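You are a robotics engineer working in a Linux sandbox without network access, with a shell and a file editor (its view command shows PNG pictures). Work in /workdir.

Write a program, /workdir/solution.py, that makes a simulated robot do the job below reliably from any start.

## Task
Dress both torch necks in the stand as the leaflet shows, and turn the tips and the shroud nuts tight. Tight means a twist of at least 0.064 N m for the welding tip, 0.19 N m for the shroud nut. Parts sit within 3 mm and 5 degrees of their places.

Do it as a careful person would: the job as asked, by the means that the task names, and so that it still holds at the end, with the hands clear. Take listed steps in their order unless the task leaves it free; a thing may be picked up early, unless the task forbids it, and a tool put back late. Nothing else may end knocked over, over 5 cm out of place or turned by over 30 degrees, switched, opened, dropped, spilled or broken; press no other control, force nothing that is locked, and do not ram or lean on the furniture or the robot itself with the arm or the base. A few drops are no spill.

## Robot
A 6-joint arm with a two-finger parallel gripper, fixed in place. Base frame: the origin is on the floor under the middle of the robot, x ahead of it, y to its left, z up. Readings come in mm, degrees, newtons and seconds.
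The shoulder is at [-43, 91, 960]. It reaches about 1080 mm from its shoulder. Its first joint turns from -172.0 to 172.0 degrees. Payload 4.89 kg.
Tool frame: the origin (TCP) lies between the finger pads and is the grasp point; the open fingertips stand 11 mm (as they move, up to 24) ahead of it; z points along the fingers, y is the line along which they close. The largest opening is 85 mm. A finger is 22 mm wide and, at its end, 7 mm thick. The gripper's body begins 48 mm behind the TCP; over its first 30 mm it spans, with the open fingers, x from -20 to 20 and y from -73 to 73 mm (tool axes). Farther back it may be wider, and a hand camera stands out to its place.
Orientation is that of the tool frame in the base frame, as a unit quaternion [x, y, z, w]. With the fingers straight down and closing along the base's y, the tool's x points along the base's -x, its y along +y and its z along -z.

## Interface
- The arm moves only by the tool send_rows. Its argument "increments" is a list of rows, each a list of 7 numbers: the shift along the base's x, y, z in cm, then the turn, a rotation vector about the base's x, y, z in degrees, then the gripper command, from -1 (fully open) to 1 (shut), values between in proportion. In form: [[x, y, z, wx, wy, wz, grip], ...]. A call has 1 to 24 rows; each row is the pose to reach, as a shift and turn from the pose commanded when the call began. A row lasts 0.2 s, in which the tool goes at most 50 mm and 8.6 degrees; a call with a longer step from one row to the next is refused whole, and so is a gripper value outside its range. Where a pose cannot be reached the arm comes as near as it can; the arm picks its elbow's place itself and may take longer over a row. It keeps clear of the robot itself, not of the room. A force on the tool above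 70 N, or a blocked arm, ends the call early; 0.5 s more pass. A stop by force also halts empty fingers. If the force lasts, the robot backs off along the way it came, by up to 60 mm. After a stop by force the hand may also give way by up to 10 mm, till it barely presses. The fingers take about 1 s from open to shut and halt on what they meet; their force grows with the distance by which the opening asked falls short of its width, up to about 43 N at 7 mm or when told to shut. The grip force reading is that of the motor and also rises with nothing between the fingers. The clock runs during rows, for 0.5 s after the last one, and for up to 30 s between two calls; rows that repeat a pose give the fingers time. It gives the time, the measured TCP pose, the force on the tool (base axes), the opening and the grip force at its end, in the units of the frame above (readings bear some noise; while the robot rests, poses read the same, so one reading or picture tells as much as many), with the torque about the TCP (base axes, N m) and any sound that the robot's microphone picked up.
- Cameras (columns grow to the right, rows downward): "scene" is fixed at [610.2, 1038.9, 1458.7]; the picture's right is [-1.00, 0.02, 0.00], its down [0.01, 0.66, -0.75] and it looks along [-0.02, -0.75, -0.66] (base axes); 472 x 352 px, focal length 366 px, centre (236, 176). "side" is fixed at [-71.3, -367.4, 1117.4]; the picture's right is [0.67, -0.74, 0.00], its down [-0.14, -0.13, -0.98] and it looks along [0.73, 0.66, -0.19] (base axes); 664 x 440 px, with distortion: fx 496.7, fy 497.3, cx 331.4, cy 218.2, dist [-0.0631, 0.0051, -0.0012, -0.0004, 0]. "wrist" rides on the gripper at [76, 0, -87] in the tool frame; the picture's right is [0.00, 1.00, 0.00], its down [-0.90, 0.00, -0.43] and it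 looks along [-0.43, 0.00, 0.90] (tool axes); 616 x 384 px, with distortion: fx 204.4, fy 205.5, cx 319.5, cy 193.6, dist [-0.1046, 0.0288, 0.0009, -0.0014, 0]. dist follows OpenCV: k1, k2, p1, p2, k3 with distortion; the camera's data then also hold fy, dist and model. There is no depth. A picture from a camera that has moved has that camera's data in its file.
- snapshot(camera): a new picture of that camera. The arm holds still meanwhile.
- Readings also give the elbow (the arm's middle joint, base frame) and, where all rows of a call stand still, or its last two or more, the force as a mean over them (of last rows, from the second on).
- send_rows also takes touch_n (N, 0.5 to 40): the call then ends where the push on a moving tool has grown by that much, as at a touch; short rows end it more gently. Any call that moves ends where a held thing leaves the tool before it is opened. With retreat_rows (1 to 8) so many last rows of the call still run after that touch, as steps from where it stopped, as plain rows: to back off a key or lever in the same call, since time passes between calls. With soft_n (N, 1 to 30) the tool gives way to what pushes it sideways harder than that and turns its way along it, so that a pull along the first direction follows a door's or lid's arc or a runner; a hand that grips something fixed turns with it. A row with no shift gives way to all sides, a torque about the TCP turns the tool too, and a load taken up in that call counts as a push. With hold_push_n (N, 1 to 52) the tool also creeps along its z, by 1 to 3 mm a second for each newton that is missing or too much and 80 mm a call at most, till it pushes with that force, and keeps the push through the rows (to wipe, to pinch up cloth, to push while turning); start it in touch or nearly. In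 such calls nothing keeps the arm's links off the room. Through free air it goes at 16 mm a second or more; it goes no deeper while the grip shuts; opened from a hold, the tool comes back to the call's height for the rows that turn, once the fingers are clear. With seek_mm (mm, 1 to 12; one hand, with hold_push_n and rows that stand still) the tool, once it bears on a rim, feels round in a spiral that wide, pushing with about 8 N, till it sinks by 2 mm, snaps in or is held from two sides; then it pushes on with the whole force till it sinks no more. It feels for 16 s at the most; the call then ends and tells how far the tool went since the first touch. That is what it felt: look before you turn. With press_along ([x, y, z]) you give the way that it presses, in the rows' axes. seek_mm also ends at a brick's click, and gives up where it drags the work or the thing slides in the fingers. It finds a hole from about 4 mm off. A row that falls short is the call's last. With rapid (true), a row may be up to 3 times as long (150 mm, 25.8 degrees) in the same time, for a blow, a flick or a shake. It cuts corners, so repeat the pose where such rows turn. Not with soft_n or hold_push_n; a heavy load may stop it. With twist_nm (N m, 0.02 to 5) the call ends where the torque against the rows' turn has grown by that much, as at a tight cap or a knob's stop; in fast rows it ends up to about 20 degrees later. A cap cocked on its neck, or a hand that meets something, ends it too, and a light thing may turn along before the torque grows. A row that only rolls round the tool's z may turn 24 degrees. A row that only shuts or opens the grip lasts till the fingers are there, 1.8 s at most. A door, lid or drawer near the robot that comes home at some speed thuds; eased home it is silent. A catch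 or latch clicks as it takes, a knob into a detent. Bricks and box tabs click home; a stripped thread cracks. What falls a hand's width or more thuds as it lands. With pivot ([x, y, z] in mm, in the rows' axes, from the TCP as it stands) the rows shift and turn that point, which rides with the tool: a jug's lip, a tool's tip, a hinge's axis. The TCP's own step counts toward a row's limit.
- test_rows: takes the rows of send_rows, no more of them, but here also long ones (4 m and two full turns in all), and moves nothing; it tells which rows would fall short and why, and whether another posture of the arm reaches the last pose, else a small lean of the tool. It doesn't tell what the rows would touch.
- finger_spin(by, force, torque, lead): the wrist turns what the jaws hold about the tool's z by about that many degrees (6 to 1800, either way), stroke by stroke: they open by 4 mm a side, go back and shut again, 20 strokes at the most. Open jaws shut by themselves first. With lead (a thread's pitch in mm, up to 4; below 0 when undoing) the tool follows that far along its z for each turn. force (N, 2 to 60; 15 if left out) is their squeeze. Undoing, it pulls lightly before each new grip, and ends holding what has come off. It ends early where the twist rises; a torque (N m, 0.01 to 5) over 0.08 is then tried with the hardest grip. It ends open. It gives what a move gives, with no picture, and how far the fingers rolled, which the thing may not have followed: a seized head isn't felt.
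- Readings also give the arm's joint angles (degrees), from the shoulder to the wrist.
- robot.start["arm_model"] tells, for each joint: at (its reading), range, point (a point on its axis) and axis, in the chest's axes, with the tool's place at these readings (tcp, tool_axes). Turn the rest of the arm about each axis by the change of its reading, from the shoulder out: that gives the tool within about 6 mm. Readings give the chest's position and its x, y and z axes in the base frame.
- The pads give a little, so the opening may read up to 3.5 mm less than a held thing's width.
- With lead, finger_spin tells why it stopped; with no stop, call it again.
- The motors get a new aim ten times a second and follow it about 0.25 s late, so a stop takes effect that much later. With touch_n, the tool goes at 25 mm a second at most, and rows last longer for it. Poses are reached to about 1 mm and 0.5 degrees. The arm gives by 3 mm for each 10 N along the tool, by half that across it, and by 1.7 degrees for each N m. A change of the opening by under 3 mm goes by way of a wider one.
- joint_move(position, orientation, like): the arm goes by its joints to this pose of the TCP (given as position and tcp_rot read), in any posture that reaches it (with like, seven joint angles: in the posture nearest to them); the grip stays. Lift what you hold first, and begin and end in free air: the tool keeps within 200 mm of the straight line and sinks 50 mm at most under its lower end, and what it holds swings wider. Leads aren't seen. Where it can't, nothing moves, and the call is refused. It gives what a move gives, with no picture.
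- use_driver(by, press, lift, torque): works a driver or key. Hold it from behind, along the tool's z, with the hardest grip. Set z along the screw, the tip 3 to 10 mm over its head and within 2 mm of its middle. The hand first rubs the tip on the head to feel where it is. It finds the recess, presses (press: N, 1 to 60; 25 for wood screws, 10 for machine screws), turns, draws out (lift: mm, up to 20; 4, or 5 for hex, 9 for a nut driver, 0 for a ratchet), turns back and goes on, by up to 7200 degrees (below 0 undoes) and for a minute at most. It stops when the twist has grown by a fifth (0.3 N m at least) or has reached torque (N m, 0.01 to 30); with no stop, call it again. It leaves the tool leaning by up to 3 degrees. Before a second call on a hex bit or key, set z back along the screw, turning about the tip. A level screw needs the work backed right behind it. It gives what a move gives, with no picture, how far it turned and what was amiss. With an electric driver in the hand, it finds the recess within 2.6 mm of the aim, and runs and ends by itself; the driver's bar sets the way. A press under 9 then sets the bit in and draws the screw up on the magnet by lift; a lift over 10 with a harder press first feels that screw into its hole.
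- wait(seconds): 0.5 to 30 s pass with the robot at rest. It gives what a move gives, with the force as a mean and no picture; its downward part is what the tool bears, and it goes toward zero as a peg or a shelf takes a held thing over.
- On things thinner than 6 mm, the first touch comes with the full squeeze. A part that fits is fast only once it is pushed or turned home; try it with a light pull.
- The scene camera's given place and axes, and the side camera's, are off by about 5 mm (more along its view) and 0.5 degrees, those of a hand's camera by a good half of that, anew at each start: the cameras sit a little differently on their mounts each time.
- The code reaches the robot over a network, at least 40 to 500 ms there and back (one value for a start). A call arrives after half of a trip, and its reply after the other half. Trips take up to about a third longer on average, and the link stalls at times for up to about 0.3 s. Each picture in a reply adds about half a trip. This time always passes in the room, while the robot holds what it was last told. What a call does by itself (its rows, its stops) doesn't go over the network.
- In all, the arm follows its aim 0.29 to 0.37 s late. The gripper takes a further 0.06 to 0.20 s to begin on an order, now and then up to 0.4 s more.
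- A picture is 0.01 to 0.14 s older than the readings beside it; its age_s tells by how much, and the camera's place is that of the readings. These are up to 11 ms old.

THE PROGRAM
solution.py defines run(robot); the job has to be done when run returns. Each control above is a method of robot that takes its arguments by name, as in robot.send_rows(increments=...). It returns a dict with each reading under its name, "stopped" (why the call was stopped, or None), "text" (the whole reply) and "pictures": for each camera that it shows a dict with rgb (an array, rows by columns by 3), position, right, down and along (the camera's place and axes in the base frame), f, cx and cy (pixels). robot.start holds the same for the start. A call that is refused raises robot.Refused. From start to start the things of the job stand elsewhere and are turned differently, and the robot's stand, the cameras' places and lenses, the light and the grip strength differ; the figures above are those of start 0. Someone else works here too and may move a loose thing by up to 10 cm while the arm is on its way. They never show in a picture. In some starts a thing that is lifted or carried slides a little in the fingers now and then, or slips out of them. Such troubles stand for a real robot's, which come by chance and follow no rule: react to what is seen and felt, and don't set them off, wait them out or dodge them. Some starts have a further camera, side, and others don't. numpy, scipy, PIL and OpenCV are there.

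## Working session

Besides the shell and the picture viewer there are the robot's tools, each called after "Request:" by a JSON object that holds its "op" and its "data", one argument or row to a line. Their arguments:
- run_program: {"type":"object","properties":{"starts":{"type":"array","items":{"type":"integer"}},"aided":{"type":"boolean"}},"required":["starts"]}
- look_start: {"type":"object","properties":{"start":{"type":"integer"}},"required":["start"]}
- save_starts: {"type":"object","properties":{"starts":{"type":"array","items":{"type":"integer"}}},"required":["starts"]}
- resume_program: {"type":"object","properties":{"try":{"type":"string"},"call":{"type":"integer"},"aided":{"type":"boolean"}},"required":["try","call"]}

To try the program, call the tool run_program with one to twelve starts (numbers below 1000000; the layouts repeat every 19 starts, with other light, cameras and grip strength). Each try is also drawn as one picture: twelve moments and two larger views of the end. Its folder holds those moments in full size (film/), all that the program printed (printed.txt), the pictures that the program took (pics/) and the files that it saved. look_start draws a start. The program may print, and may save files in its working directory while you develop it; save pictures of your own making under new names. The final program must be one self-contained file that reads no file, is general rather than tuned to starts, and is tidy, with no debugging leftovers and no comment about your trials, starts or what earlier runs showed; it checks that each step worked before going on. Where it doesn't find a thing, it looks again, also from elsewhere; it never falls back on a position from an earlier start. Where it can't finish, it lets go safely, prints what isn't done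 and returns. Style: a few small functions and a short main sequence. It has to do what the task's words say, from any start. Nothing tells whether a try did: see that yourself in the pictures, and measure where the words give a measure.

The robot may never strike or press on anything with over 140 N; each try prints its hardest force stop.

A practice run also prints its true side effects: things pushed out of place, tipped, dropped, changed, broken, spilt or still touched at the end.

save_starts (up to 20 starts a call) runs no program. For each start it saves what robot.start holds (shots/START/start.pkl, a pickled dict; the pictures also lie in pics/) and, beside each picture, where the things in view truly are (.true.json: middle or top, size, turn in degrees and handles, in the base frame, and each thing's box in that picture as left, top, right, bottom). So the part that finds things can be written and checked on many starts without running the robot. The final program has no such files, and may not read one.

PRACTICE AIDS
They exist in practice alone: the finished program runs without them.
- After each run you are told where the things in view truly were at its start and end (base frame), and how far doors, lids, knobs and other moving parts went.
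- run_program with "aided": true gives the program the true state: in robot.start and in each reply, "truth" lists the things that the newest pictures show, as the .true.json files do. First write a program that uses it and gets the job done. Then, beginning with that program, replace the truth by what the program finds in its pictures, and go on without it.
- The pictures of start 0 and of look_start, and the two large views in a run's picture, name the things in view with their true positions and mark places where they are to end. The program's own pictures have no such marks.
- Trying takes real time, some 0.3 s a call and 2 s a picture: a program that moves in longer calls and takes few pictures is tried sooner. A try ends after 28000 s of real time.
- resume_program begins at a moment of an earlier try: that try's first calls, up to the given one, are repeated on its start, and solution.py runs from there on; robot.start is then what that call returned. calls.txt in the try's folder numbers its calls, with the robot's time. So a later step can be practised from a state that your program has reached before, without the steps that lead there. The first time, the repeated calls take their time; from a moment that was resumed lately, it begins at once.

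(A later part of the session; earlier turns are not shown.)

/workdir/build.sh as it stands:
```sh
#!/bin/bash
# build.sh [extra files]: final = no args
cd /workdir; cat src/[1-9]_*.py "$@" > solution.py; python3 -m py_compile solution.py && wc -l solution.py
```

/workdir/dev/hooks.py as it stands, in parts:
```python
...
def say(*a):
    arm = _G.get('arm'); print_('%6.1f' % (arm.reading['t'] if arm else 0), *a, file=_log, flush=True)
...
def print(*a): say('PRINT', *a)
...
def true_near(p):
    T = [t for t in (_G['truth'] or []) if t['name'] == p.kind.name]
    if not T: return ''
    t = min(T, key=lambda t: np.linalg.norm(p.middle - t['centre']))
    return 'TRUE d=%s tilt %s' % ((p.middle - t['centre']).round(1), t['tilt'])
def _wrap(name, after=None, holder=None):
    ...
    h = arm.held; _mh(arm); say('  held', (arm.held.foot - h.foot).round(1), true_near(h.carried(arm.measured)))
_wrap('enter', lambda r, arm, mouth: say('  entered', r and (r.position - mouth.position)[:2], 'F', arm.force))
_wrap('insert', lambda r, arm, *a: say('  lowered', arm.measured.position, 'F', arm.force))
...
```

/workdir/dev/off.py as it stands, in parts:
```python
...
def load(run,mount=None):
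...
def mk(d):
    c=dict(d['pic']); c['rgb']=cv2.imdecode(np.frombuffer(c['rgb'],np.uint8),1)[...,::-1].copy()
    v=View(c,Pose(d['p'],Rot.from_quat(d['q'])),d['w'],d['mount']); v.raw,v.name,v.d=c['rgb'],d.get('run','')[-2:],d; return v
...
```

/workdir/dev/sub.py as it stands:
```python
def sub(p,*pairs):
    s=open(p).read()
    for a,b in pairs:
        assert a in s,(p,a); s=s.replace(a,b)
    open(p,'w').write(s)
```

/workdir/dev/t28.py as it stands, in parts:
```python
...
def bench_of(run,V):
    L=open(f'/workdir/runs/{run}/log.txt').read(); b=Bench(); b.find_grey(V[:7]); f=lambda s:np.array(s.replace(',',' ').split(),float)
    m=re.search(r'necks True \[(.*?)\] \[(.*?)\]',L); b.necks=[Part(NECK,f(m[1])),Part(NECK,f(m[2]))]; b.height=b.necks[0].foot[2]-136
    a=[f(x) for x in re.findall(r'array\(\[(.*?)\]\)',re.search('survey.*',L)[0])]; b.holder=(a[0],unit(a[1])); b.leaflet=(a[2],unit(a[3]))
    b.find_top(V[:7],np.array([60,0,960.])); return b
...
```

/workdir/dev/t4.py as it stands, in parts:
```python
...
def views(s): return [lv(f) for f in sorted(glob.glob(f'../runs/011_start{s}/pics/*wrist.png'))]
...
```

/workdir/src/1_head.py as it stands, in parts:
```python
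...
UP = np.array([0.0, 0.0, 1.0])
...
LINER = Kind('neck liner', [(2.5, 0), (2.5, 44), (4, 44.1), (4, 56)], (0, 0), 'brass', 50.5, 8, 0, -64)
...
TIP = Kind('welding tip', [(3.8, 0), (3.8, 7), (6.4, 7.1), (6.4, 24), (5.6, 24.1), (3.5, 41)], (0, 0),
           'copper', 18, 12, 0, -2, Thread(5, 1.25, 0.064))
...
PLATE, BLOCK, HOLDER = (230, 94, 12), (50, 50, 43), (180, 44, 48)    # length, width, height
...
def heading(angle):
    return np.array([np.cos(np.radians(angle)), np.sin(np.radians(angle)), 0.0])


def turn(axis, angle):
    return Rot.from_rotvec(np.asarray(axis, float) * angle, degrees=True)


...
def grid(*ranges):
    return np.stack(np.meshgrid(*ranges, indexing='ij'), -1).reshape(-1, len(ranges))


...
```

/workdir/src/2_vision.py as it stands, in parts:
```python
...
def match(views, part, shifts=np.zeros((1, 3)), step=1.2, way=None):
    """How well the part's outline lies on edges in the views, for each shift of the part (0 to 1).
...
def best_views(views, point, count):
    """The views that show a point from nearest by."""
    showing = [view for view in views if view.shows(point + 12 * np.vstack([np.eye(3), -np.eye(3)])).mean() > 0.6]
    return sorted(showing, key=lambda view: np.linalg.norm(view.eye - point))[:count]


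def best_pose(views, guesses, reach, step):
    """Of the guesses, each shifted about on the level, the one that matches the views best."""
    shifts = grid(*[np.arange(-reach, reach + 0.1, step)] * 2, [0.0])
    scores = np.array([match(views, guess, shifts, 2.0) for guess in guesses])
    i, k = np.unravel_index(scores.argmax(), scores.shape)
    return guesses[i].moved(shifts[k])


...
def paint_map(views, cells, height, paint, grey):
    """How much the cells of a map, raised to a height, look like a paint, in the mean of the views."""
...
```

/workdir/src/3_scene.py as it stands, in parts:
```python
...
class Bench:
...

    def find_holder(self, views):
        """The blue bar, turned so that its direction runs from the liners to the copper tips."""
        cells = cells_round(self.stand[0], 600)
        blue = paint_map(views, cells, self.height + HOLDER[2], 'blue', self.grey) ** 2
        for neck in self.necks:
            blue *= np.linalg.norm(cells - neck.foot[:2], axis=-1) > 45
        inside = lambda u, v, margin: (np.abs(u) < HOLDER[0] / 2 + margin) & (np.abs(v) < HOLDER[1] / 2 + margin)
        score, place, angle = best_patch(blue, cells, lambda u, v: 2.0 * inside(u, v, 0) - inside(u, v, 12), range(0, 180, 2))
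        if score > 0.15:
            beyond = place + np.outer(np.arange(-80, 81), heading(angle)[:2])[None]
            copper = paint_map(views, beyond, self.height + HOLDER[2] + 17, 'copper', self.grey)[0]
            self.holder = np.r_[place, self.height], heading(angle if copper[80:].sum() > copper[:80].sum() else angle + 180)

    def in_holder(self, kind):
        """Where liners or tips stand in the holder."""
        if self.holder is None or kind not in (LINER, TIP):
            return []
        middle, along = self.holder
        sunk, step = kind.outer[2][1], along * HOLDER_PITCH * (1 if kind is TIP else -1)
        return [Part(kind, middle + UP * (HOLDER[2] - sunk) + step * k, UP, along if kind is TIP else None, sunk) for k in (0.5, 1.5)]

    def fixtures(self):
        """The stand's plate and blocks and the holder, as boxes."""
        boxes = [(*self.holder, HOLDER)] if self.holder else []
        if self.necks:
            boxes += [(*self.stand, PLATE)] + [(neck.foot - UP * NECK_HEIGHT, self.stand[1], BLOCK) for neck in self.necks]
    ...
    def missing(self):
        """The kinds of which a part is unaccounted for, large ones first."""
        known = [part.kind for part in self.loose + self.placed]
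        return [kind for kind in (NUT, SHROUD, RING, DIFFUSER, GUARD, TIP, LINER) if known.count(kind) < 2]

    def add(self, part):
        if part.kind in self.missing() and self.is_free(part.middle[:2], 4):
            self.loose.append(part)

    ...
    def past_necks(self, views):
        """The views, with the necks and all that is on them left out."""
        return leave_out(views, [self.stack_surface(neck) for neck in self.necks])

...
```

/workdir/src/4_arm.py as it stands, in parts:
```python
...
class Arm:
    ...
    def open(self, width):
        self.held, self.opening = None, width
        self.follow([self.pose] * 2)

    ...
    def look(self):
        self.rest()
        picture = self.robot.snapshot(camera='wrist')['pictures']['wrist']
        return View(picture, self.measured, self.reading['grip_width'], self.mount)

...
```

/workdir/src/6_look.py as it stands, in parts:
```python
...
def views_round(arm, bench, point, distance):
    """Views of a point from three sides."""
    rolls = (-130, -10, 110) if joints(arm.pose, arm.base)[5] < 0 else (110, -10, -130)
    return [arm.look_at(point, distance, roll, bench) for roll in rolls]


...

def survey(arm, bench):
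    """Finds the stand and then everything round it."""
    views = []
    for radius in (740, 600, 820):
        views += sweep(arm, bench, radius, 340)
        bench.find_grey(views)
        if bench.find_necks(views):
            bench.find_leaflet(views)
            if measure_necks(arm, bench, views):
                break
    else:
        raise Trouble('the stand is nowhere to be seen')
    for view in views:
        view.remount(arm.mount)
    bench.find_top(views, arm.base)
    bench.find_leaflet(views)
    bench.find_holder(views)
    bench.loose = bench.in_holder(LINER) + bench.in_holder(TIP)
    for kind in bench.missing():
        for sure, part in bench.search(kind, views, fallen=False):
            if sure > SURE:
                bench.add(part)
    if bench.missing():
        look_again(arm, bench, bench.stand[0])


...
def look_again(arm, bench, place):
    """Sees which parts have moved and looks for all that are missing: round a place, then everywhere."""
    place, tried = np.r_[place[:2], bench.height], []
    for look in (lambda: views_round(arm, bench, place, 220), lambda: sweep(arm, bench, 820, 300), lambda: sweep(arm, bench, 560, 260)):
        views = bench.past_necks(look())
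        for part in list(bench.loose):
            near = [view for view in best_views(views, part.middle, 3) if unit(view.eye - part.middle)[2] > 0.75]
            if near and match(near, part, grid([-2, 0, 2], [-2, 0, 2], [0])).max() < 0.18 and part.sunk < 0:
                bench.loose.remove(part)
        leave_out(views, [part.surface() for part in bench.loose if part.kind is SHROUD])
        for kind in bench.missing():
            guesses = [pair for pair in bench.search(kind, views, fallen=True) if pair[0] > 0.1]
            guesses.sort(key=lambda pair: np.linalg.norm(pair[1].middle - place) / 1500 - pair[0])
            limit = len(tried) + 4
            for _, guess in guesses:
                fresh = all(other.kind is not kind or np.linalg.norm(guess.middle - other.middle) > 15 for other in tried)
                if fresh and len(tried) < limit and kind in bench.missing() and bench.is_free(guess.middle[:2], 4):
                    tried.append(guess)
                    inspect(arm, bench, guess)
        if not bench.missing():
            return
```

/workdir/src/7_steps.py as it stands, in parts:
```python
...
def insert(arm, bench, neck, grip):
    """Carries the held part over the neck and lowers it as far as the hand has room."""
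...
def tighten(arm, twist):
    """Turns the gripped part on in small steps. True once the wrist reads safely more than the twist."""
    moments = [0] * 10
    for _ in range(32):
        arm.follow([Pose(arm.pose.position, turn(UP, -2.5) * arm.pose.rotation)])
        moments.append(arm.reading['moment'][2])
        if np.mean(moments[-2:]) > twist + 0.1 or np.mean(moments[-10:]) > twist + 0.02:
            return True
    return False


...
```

View /tmp/a.png

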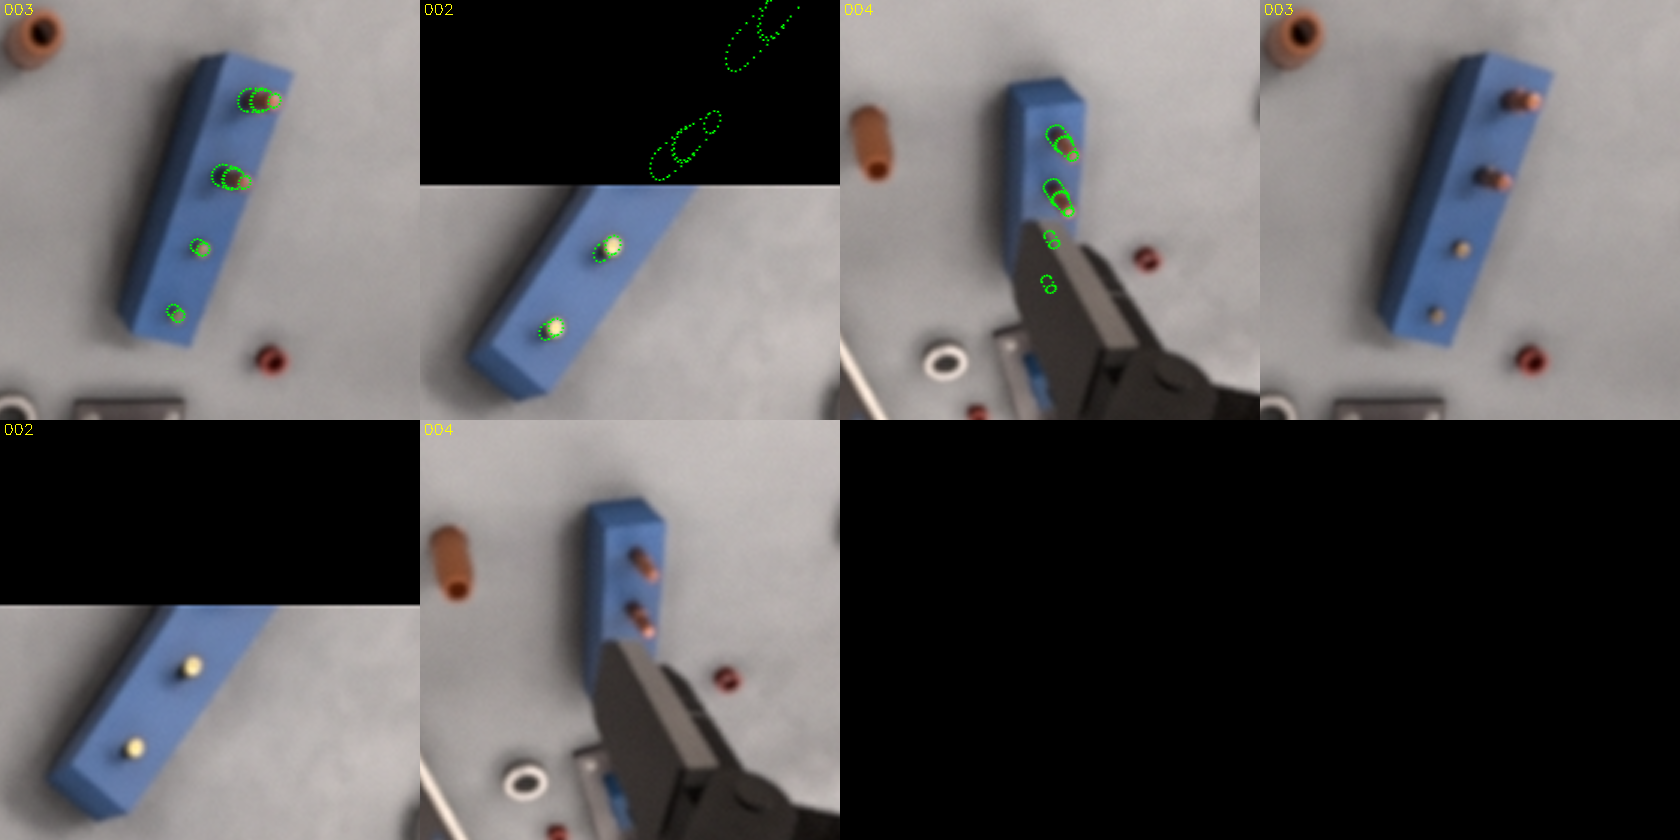

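```bash
cd /workdir && python3 - <<'E'
import sys; sys.path.insert(0,'dev')
from sub import sub
sub('src/3_scene.py',
('''        """The blue bar, turned so that its direction runs from the liners to the copper tips."""''','''        """The long blue bar."""'''),
('''        if score > 0.15:
            beyond = place + np.outer(np.arange(-80, 81), heading(angle)[:2])[None]
            copper = paint_map(views, beyond, self.height + HOLDER[2] + 17, 'copper', self.grey)[0]
            self.holder = np.r_[place, self.height], heading(angle if copper[80:].sum() > copper[:80].sum() else angle + 180)
''','''        if score > 0.15:
            self.holder = np.r_[place, self.height], heading(angle)
        return score > 0.15

    def fit_holder(self, views):
        """Shifts and turns the holder till its liners and tips fit the views, and takes stock of them."""
        (middle, along), shifts, results = self.holder, grid(*[np.arange(-12, 12.1, 1)] * 2, [0.0]), []
        for angle in grid([0, 180], range(-6, 7)).sum(1):
            self.holder = middle, turn(UP, angle).apply(along)
            scores = sum(match(views, part, shifts, 2.0) for part in self.in_holder(LINER) + self.in_holder(TIP))
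            results.append((scores.max(), middle + shifts[scores.argmax()], self.holder[1]))
        self.holder = max(results, key=lambda result: result[0])[1:]
        self.loose = [part for part in self.loose if part.sunk < 0]
        for part in self.in_holder(LINER) + self.in_holder(TIP):
            if match(views, best_pose(views, [part], 1.5, 0.5)) > 0.25:
                self.add(part)
'''),
('''        """Where liners or tips stand in the holder."""''','''        """Where liners or tips stand in the holder, whose direction runs from the liners to the tips."""'''))
sub('src/6_look.py',
("""    bench.find_holder(views)
    bench.loose = bench.in_holder(LINER) + bench.in_holder(TIP)
    for kind in bench.missing():
        for sure""","""    look_for_holder(arm, bench, views)
    for kind in bench.missing():
        for sure"""),
('''def survey(arm, bench):''','''def look_for_holder(arm, bench, far_views):
    if bench.find_holder(far_views):
        bench.fit_holder(views_round(arm, bench, bench.holder[0] + UP * HOLDER[2], 110))


def survey(arm, bench):'''),
("""        views = bench.past_necks(look())
""","""        views = bench.past_necks(look())
        if {LINER.name, TIP.name} & {kind.name for kind in bench.missing()}:
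            look_for_holder(arm, bench, views)
"""))
E
cat > dev/t31.py <<'E'
exec(open('/workdir/dev/t28.py').read().split("if __name__")[0])
def load7(run):
    f=open(f'/workdir/runs/{run}/views.pk','rb'); D=[pickle.load(f) for _ in range(16)]
    for d in D: d['mount']=D[-1]['mount']
    return [mk(d) for d in D]
for run in sorted(os.path.basename(d) for d in glob.glob('runs/02[045]_*')):
    V=load7(run); b=bench_of(run,V); vs=V[:7]
    H=[t for v in V for t in v.d['truth'] if t['name']=='tip holder'][0]
    b.find_holder(vs); e0=(b.holder[0]-H['centre'])[:2]; t=time.time(); near=best_views(vs,b.holder[0],3); b.fit_holder(near)
    print(run,e0,(b.holder[0]-H['centre'])[:2],round(np.degrees(np.arctan2(*b.holder[1][1::-1]))-H['yaw']),[round(float(match(near,p)[0]),2) for p in b.in_holder(LINER)+b.in_holder(TIP)],len(b.loose),'%.0fs'%(time.time()-t),flush=True)
E
OMP_NUM_THREADS=1 python3 dev/t31.py
```

```text
020_start40 [1.06 0.3 ] [0.06 1.3 ] 1 [0.39, 0.45, 0.38, 0.42] 4 4s
020_start44 [-0.7  -2.24] [-0.7  -0.24] 0 [0.38, 0.44, 0.37, 0.41] 4 4s
020_start50 [ 1.21 -1.61] [-0.79  0.39] 0 [0.48, 0.5, 0.4, 0.39] 4 4s
020_start53 [-0.5   0.54] [0.5  0.54] 0 [0.43, 0.41, 0.36, 0.43] 4 4s
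020_start54 [ 0.69 -1.23] [-0.31 -0.23] 0 [0.45, 0.47, 0.36, 0.37] 4 4s
020_start55 [-0.92 -1.46] [0.08 0.54] 0 [0.59, 0.5, 0.44, 0.4] 4 2s
020_start56 [-1.26  1.37] [-1.26  0.37] 0 [0.48, 0.43, 0.43, 0.4] 4 4s
020_start63 [-1.83 -1.75] [-1.83  0.25] 0 [0.44, 0.45, 0.37, 0.4] 4 4s
024_start41 [-3.26 -1.8 ] [-1.26  1.2 ] 0 [0.43, 0.41, 0.39, 0.43] 4 3s
024_start42 [-1.32 -1.12] [-1.32  0.88] 0 [0.59, 0.54, 0.4, 0.42] 4 3s
024_start46 [-0.61 -0.87] [0.39 1.13] 0 [0.51, 0.47, 0.46, 0.37] 4 4s
024_start47 [-1.31 -1.16] [-1.31 -0.16] 0 [0.45, 0.36, 0.44, 0.42] 4 3s
024_start53 [-0.55  0.54] [-0.55  0.54] 0 [0.44, 0.41, 0.36, 0.42] 4 4s
024_start56 [-1.25  1.26] [-1.25  0.26] 0 [0.46, 0.41, 0.42, 0.4] 4 4s
024_start57 [-0.07 -4.3 ] [-1.07 -0.3 ] 0 [0.49, 0.56, 0.4, 0.38] 4 4s
024_start58 [-1.28 -0.94] [-0.28  0.06] 0 [0.47, 0.45, 0.43, 0.45] 4 3s
025_start40 [1.06 0.26] [0.06 1.26] 1 [0.43, 0.46, 0.4, 0.42] 4 4s
025_start45 [ 0.7  -1.53] [-0.3   0.47] 0 [0.39, 0.41, 0.38, 0.39] 4 4s
025_start64 [ 0.72 -1.85] [-0.28  1.15] 0 [0.36, 0.31, 0.34, 0.37] 4 4s
025_start65 [-0.87 -0.73] [0.13 1.27] 0 [0.53, 0.49, 0.42, 0.39] 4 3s
025_start66 [-0.8  -1.03] [-0.8  -0.03] 0 [0.5, 0.5, 0.47, 0.48] 4 4s
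025_start67 [-1.76 -3.21] [0.24 0.79] 0 [0.48, 0.5, 0.41, 0.39] 4 4s
025_start68 [-0.43  3.4 ] [0.57 1.4 ] 0 [0.47, 0.47, 0.44, 0.45] 4 4s
025_start69 [-2.22 -8.53] [-0.22 -0.53] 0 [0.45, 0.47, 0.38, 0.38] 4 3s
025_start70 [ 5.9  -0.67] [-1.1   0.33] 0 [0.5, 0.42, 0.38, 0.38] 4 4s
025_start72 [-1.15  0.82] [-1.15  0.82] 0 [0.41, 0.43, 0.37, 0.39] 4 3s
```

```bash
cd /workdir && python3 - <<'E'
import sys; sys.path.insert(0,'dev')
from sub import sub
sub('src/3_scene.py',
('''    def find_holder(self, views):
        """The long blue bar."""''','''    def new_holder(self, views):
        """The middle and direction of the long blue bar, where the views show it at a new place."""'''),
('''        if score > 0.15:
            self.holder = np.r_[place, self.height], heading(angle)
        return score > 0.15

    def fit_holder(self, views):''','''        if score > 0.15 and (self.holder is None or np.linalg.norm(place - self.holder[0][:2]) > 12):
            return np.r_[place, self.height], heading(angle)
        return None

    def fit_holder(self, views, middle, along):'''),
("(middle, along), shifts, results = self.holder, grid(*[np.arange(-12, 12.1, 1)] * 2, [0.0]), []","shifts, results = grid(*[np.arange(-12, 12.1, 1)] * 2, [0.0]), []"))
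sub('src/6_look.py',
('''    if bench.find_holder(far_views):
        bench.fit_holder(views_round(arm, bench, bench.holder[0] + UP * HOLDER[2], 110))
''','''    """Measures the holder from close by, where it seems to stand at a new place."""
    holder = bench.new_holder(far_views)
    if holder:
        views = views_round(arm, bench, holder[0] + UP * HOLDER[2], 110)
        holder = bench.new_holder(views)
        if holder:
            bench.fit_holder(views, *holder)
'''),
("if {LINER.name, TIP.name} & {kind.name for kind in bench.missing()}:","if LINER in bench.missing() or TIP in bench.missing():"))
sub('dev/hooks.py',("_wrap('enter',","""_wrap('fit_holder', lambda r, b, views, *a: say('holder', a, b.holder, [round(float(match(views, p)[0]), 2) for p in b.in_holder(LINER) + b.in_holder(TIP)], true_near(b.in_holder(TIP)[1])), Bench)
_wrap('enter',"""))
E
for s in 65 67; do grep -B4 -A12 "fingers missed" runs/025_start$s/log.txt | cut -c1-170; done; grep -h tighten runs/025*/log.txt | cut -c8-120
```

```text
 713.1 ## spatter guard real 644
 713.1  plan axis [ 0.  0. -1.] w 22 roll 1 -10
 722.2   belief 0.62 spatter guard [678.3 297.7 747. ] ax [0. 0. 1.] TRUE d=[ 0.3 -0.3  0. ] tilt 0
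 722.2  plan axis [ 0.  0. -1.] w 22 roll 1 5
 735.0 PRINT Trying again: the fingers missed the spatter guard.
 747.8   on neck False
 766.5 search spatter guard True [(0.62, [325.0, 213.0, 751.0], -0.0), (0.62, [325.0, 213.0, 751.0], -0.0), (0.6, [607.0, 358.0, 747.0], 1.0), (0.6, [607.0, 358.0, 747.0]
 792.3   belief 0.61 spatter guard [607.5 357.8 747.6] ax [-0.02  0.01  1.  ] TRUE d=[ 0.5 -0.2  0.6] tilt 0
 792.3 add True spatter guard [607.5 357.8 747.6] ax [-0.02  0.01  1.  ] TRUE d=[ 0.5 -0.2  0.6] tilt 0
 792.3  plan axis [ 0.  0. -1.] w 22 roll 128 125
 803.8   belief 0.62 spatter guard [723.3 409.6 747. ] ax [0. 0. 1.] TRUE d=[-0.7  0.6  0. ] tilt 0
 803.8  plan axis [ 0.  0. -1.] w 22 roll 128 125
 827.4   held [0. 0. 0.] TRUE d=[-0.5  0.2 -0.8] tilt 0
 831.5   entered [0. 0.] F [ 0.03 -0.01  0.  ]
 833.6   lowered [770.  260.  900.6] F [-0.5  1.8  2.2]
 839.1   on neck True
 839.1 ## spatter guard real 763
 711.4 ## spatter guard real 709
 711.4  plan axis [ 0.  0. -1.] w 22 roll 7 -1
 719.0   belief 0.63 spatter guard [688.8 656.  747. ] ax [0. 0. 1.] TRUE d=[0.8 1.  0. ] tilt 0
 719.0  plan axis [ 0.  0. -1.] w 22 roll 7 14
 730.5 PRINT Trying again: the fingers missed the spatter guard.
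 742.9   on neck False
 762.3 search spatter guard True [(0.64, [664.0, 751.0, 747.0], 1.0), (0.64, [664.0, 751.0, 747.0], 1.0), (0.57, [327.0, 315.0, 751.0], 0.0), (0.57, [327.0, 315.0, 751.0]
 787.0   belief 0.62 spatter guard [664.3 750.1 747.6] ax [-0.03 -0.01  1.  ] TRUE d=[0.3 0.1 0.6] tilt 0
 787.0 add True spatter guard [664.3 750.1 747.6] ax [-0.03 -0.01  1.  ] TRUE d=[0.3 0.1 0.6] tilt 0
 787.0  plan axis [ 0.26  0.   -0.97] w 22 roll 151 116
 797.2   belief 0.61 spatter guard [664.  750.4 747.6] ax [-0.03 -0.01  1.  ] TRUE d=[-0.   0.4  0.6] tilt 0
 797.2  plan axis [ 0.26 -0.   -0.97] w 22 roll 151 147
 822.8   held [0. 0. 0.] TRUE d=[-0.   0.1  0.1] tilt 2
 826.2   entered [0. 0.] F [-1.17 -1.05  5.02]
 828.1   lowered [767.  341.5 902.1] F [-1.4 -2.2  2. ]
 832.9   on neck True
 832.9 ## gas shroud real 833
   tighten True 4 [0.14, 0.05, 0.2, 0.23] w 12.3
   tighten True 7 [0.09, 0.11, 0.12, 0.15, 0.14, 0.13, 0.15] w 13.5
   tighten True 2 [0.33, 0.37] w 40.4
   tighten True 10 [0.22, 0.28, 0.27, 0.24, 0.14, 0.1, 0.19, 0.34, 0.31] w 40.6
   tighten True 9 [0.1, 0.1, 0.01, 0.12, 0.13, 0.11, 0.1, 0.1, 0.09] w 13.7
   tighten True 10 [-0.06, -0.09, 0.01, 0.14, 0.13, 0.09, 0.05, 0.11, 0.23] w 11.7
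   tighten True 3 [0.23, 0.28, 0.33] w 40.7
   tighten True 3 [0.22, 0.32, 0.35] w 40.5
   tighten True 9 [0.12, 0.15, 0.11, 0.14, 0.11, 0.07, 0.06, 0.07, 0.03] w 13.8
   tighten True 11 [-0.03, 0.09, 0.02, 0.1, 0.12, 0.12, 0.07, 0.19, 0.23] w 12.6
   tighten True 7 [0.2, 0.12, 0.1, 0.2, 0.23, 0.26, 0.36] w 40.5
   tighten True 4 [0.1, 0.14, 0.31, 0.36] w 40.5
   tighten True 4 [0.13, 0.13, 0.15, 0.22] w 12.5
   tighten True 6 [0.01, 0.12, 0.05, 0.14, 0.11, 0.23] w 12.5
   tighten True 6 [0.23, 0.16, 0.03, 0.22, 0.33, 0.36] w 40.4
   tighten True 2 [0.32, 0.32] w 40.6
   tighten True 6 [0.11, 0.13, 0.11, 0.07, 0.24, 0.25] w 12.4
   tighten True 5 [0.11, 0.09, 0.04, 0.17, 0.25] w 13.2
   tighten True 3 [0.18, 0.29, 0.34] w 40.3
   tighten True 2 [0.35, 0.33] w 40.5
   tighten True 2 [0.13, 0.23] w 12.1
   tighten True 3 [0.12, 0.1, 0.28] w 12.7
   tighten False 32 [0.07, 0.04, 0.04, 0.02, 0.05, 0.06, 0.06, 0.06, 0.08] w 40.9
   tighten True 2 [0.34, 0.35] w 40.8
   tighten False 32 [0.07, 0.03, 0.0, 0.05, 0.05, 0.05, 0.02, 0.03, 0.07] w 40.7
   tighten True 5 [0.18, 0.27, 0.26, 0.25, 0.36] w 40.9
   tighten True 9 [0.12, 0.1, 0.16, 0.11, 0.12, 0.05, 0.09, 0.08, 0.06] w 13.7
   tighten True 18 [0.01, 0.0, -0.03, -0.03, -0.05, -0.02, 0.08, 0.14, 0.24] w 12.5
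   tighten True 2 [0.38, 0.35] w 41.1
   tighten True 7 [0.27, 0.19, 0.17, 0.11, 0.24, 0.33, 0.33] w 40.4
   tighten True 14 [0.08, 0.06, 0.11, 0.09, 0.12, 0.07, 0.11, 0.21, 0.22] w 12.6
   tighten True 10 [-0.04, -0.06, 0.06, 0.11, 0.16, 0.12, 0.15, 0.16, 0.25] w 12.2
   tighten True 7 [0.28, 0.3, 0.24, 0.17, 0.12, 0.26, 0.36] w 40.6
   tighten False 32 [-0.02, 0.02, 0.05, 0.04, 0.05, 0.04, 0.03, 0.04, 0.05] w 40.9
   tighten True 2 [0.31, 0.35] w 40.6
   tighten True 19 [-0.03, -0.04, -0.07, -0.11, -0.04, 0.05, 0.1, 0.1, 0.25] w 12.5
   tighten True 16 [0.07, 0.05, 0.12, 0.08, 0.13, 0.12, 0.12, 0.18, 0.28] w 12.2
   tighten True 10 [0.27, 0.26, 0.23, 0.2, 0.03, 0.11, 0.22, 0.3, 0.34] w 40.4
   tighten True 4 [0.1, 0.12, 0.25, 0.35] w 40.5
```

```bash
cd /workdir && python3 - <<'E'
import sys; sys.path.insert(0,'dev')
from sub import sub
sub('src/7_steps.py',
("""    moments = [0] * 10
""","""    moments = [0]
"""),
("""        if np.mean(moments[-2:]) > twist + 0.1 or np.mean(moments[-10:]) > twist + 0.02:
            return True
    return False
""","""        if np.mean(moments[-2:]) > twist + 0.1:
            return True
    return np.convolve(moments, np.full(10, 0.1)).max() > twist + 0.02
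"""))
E
./build.sh dev/hooks.py
```

```text
1324 solution.py
```

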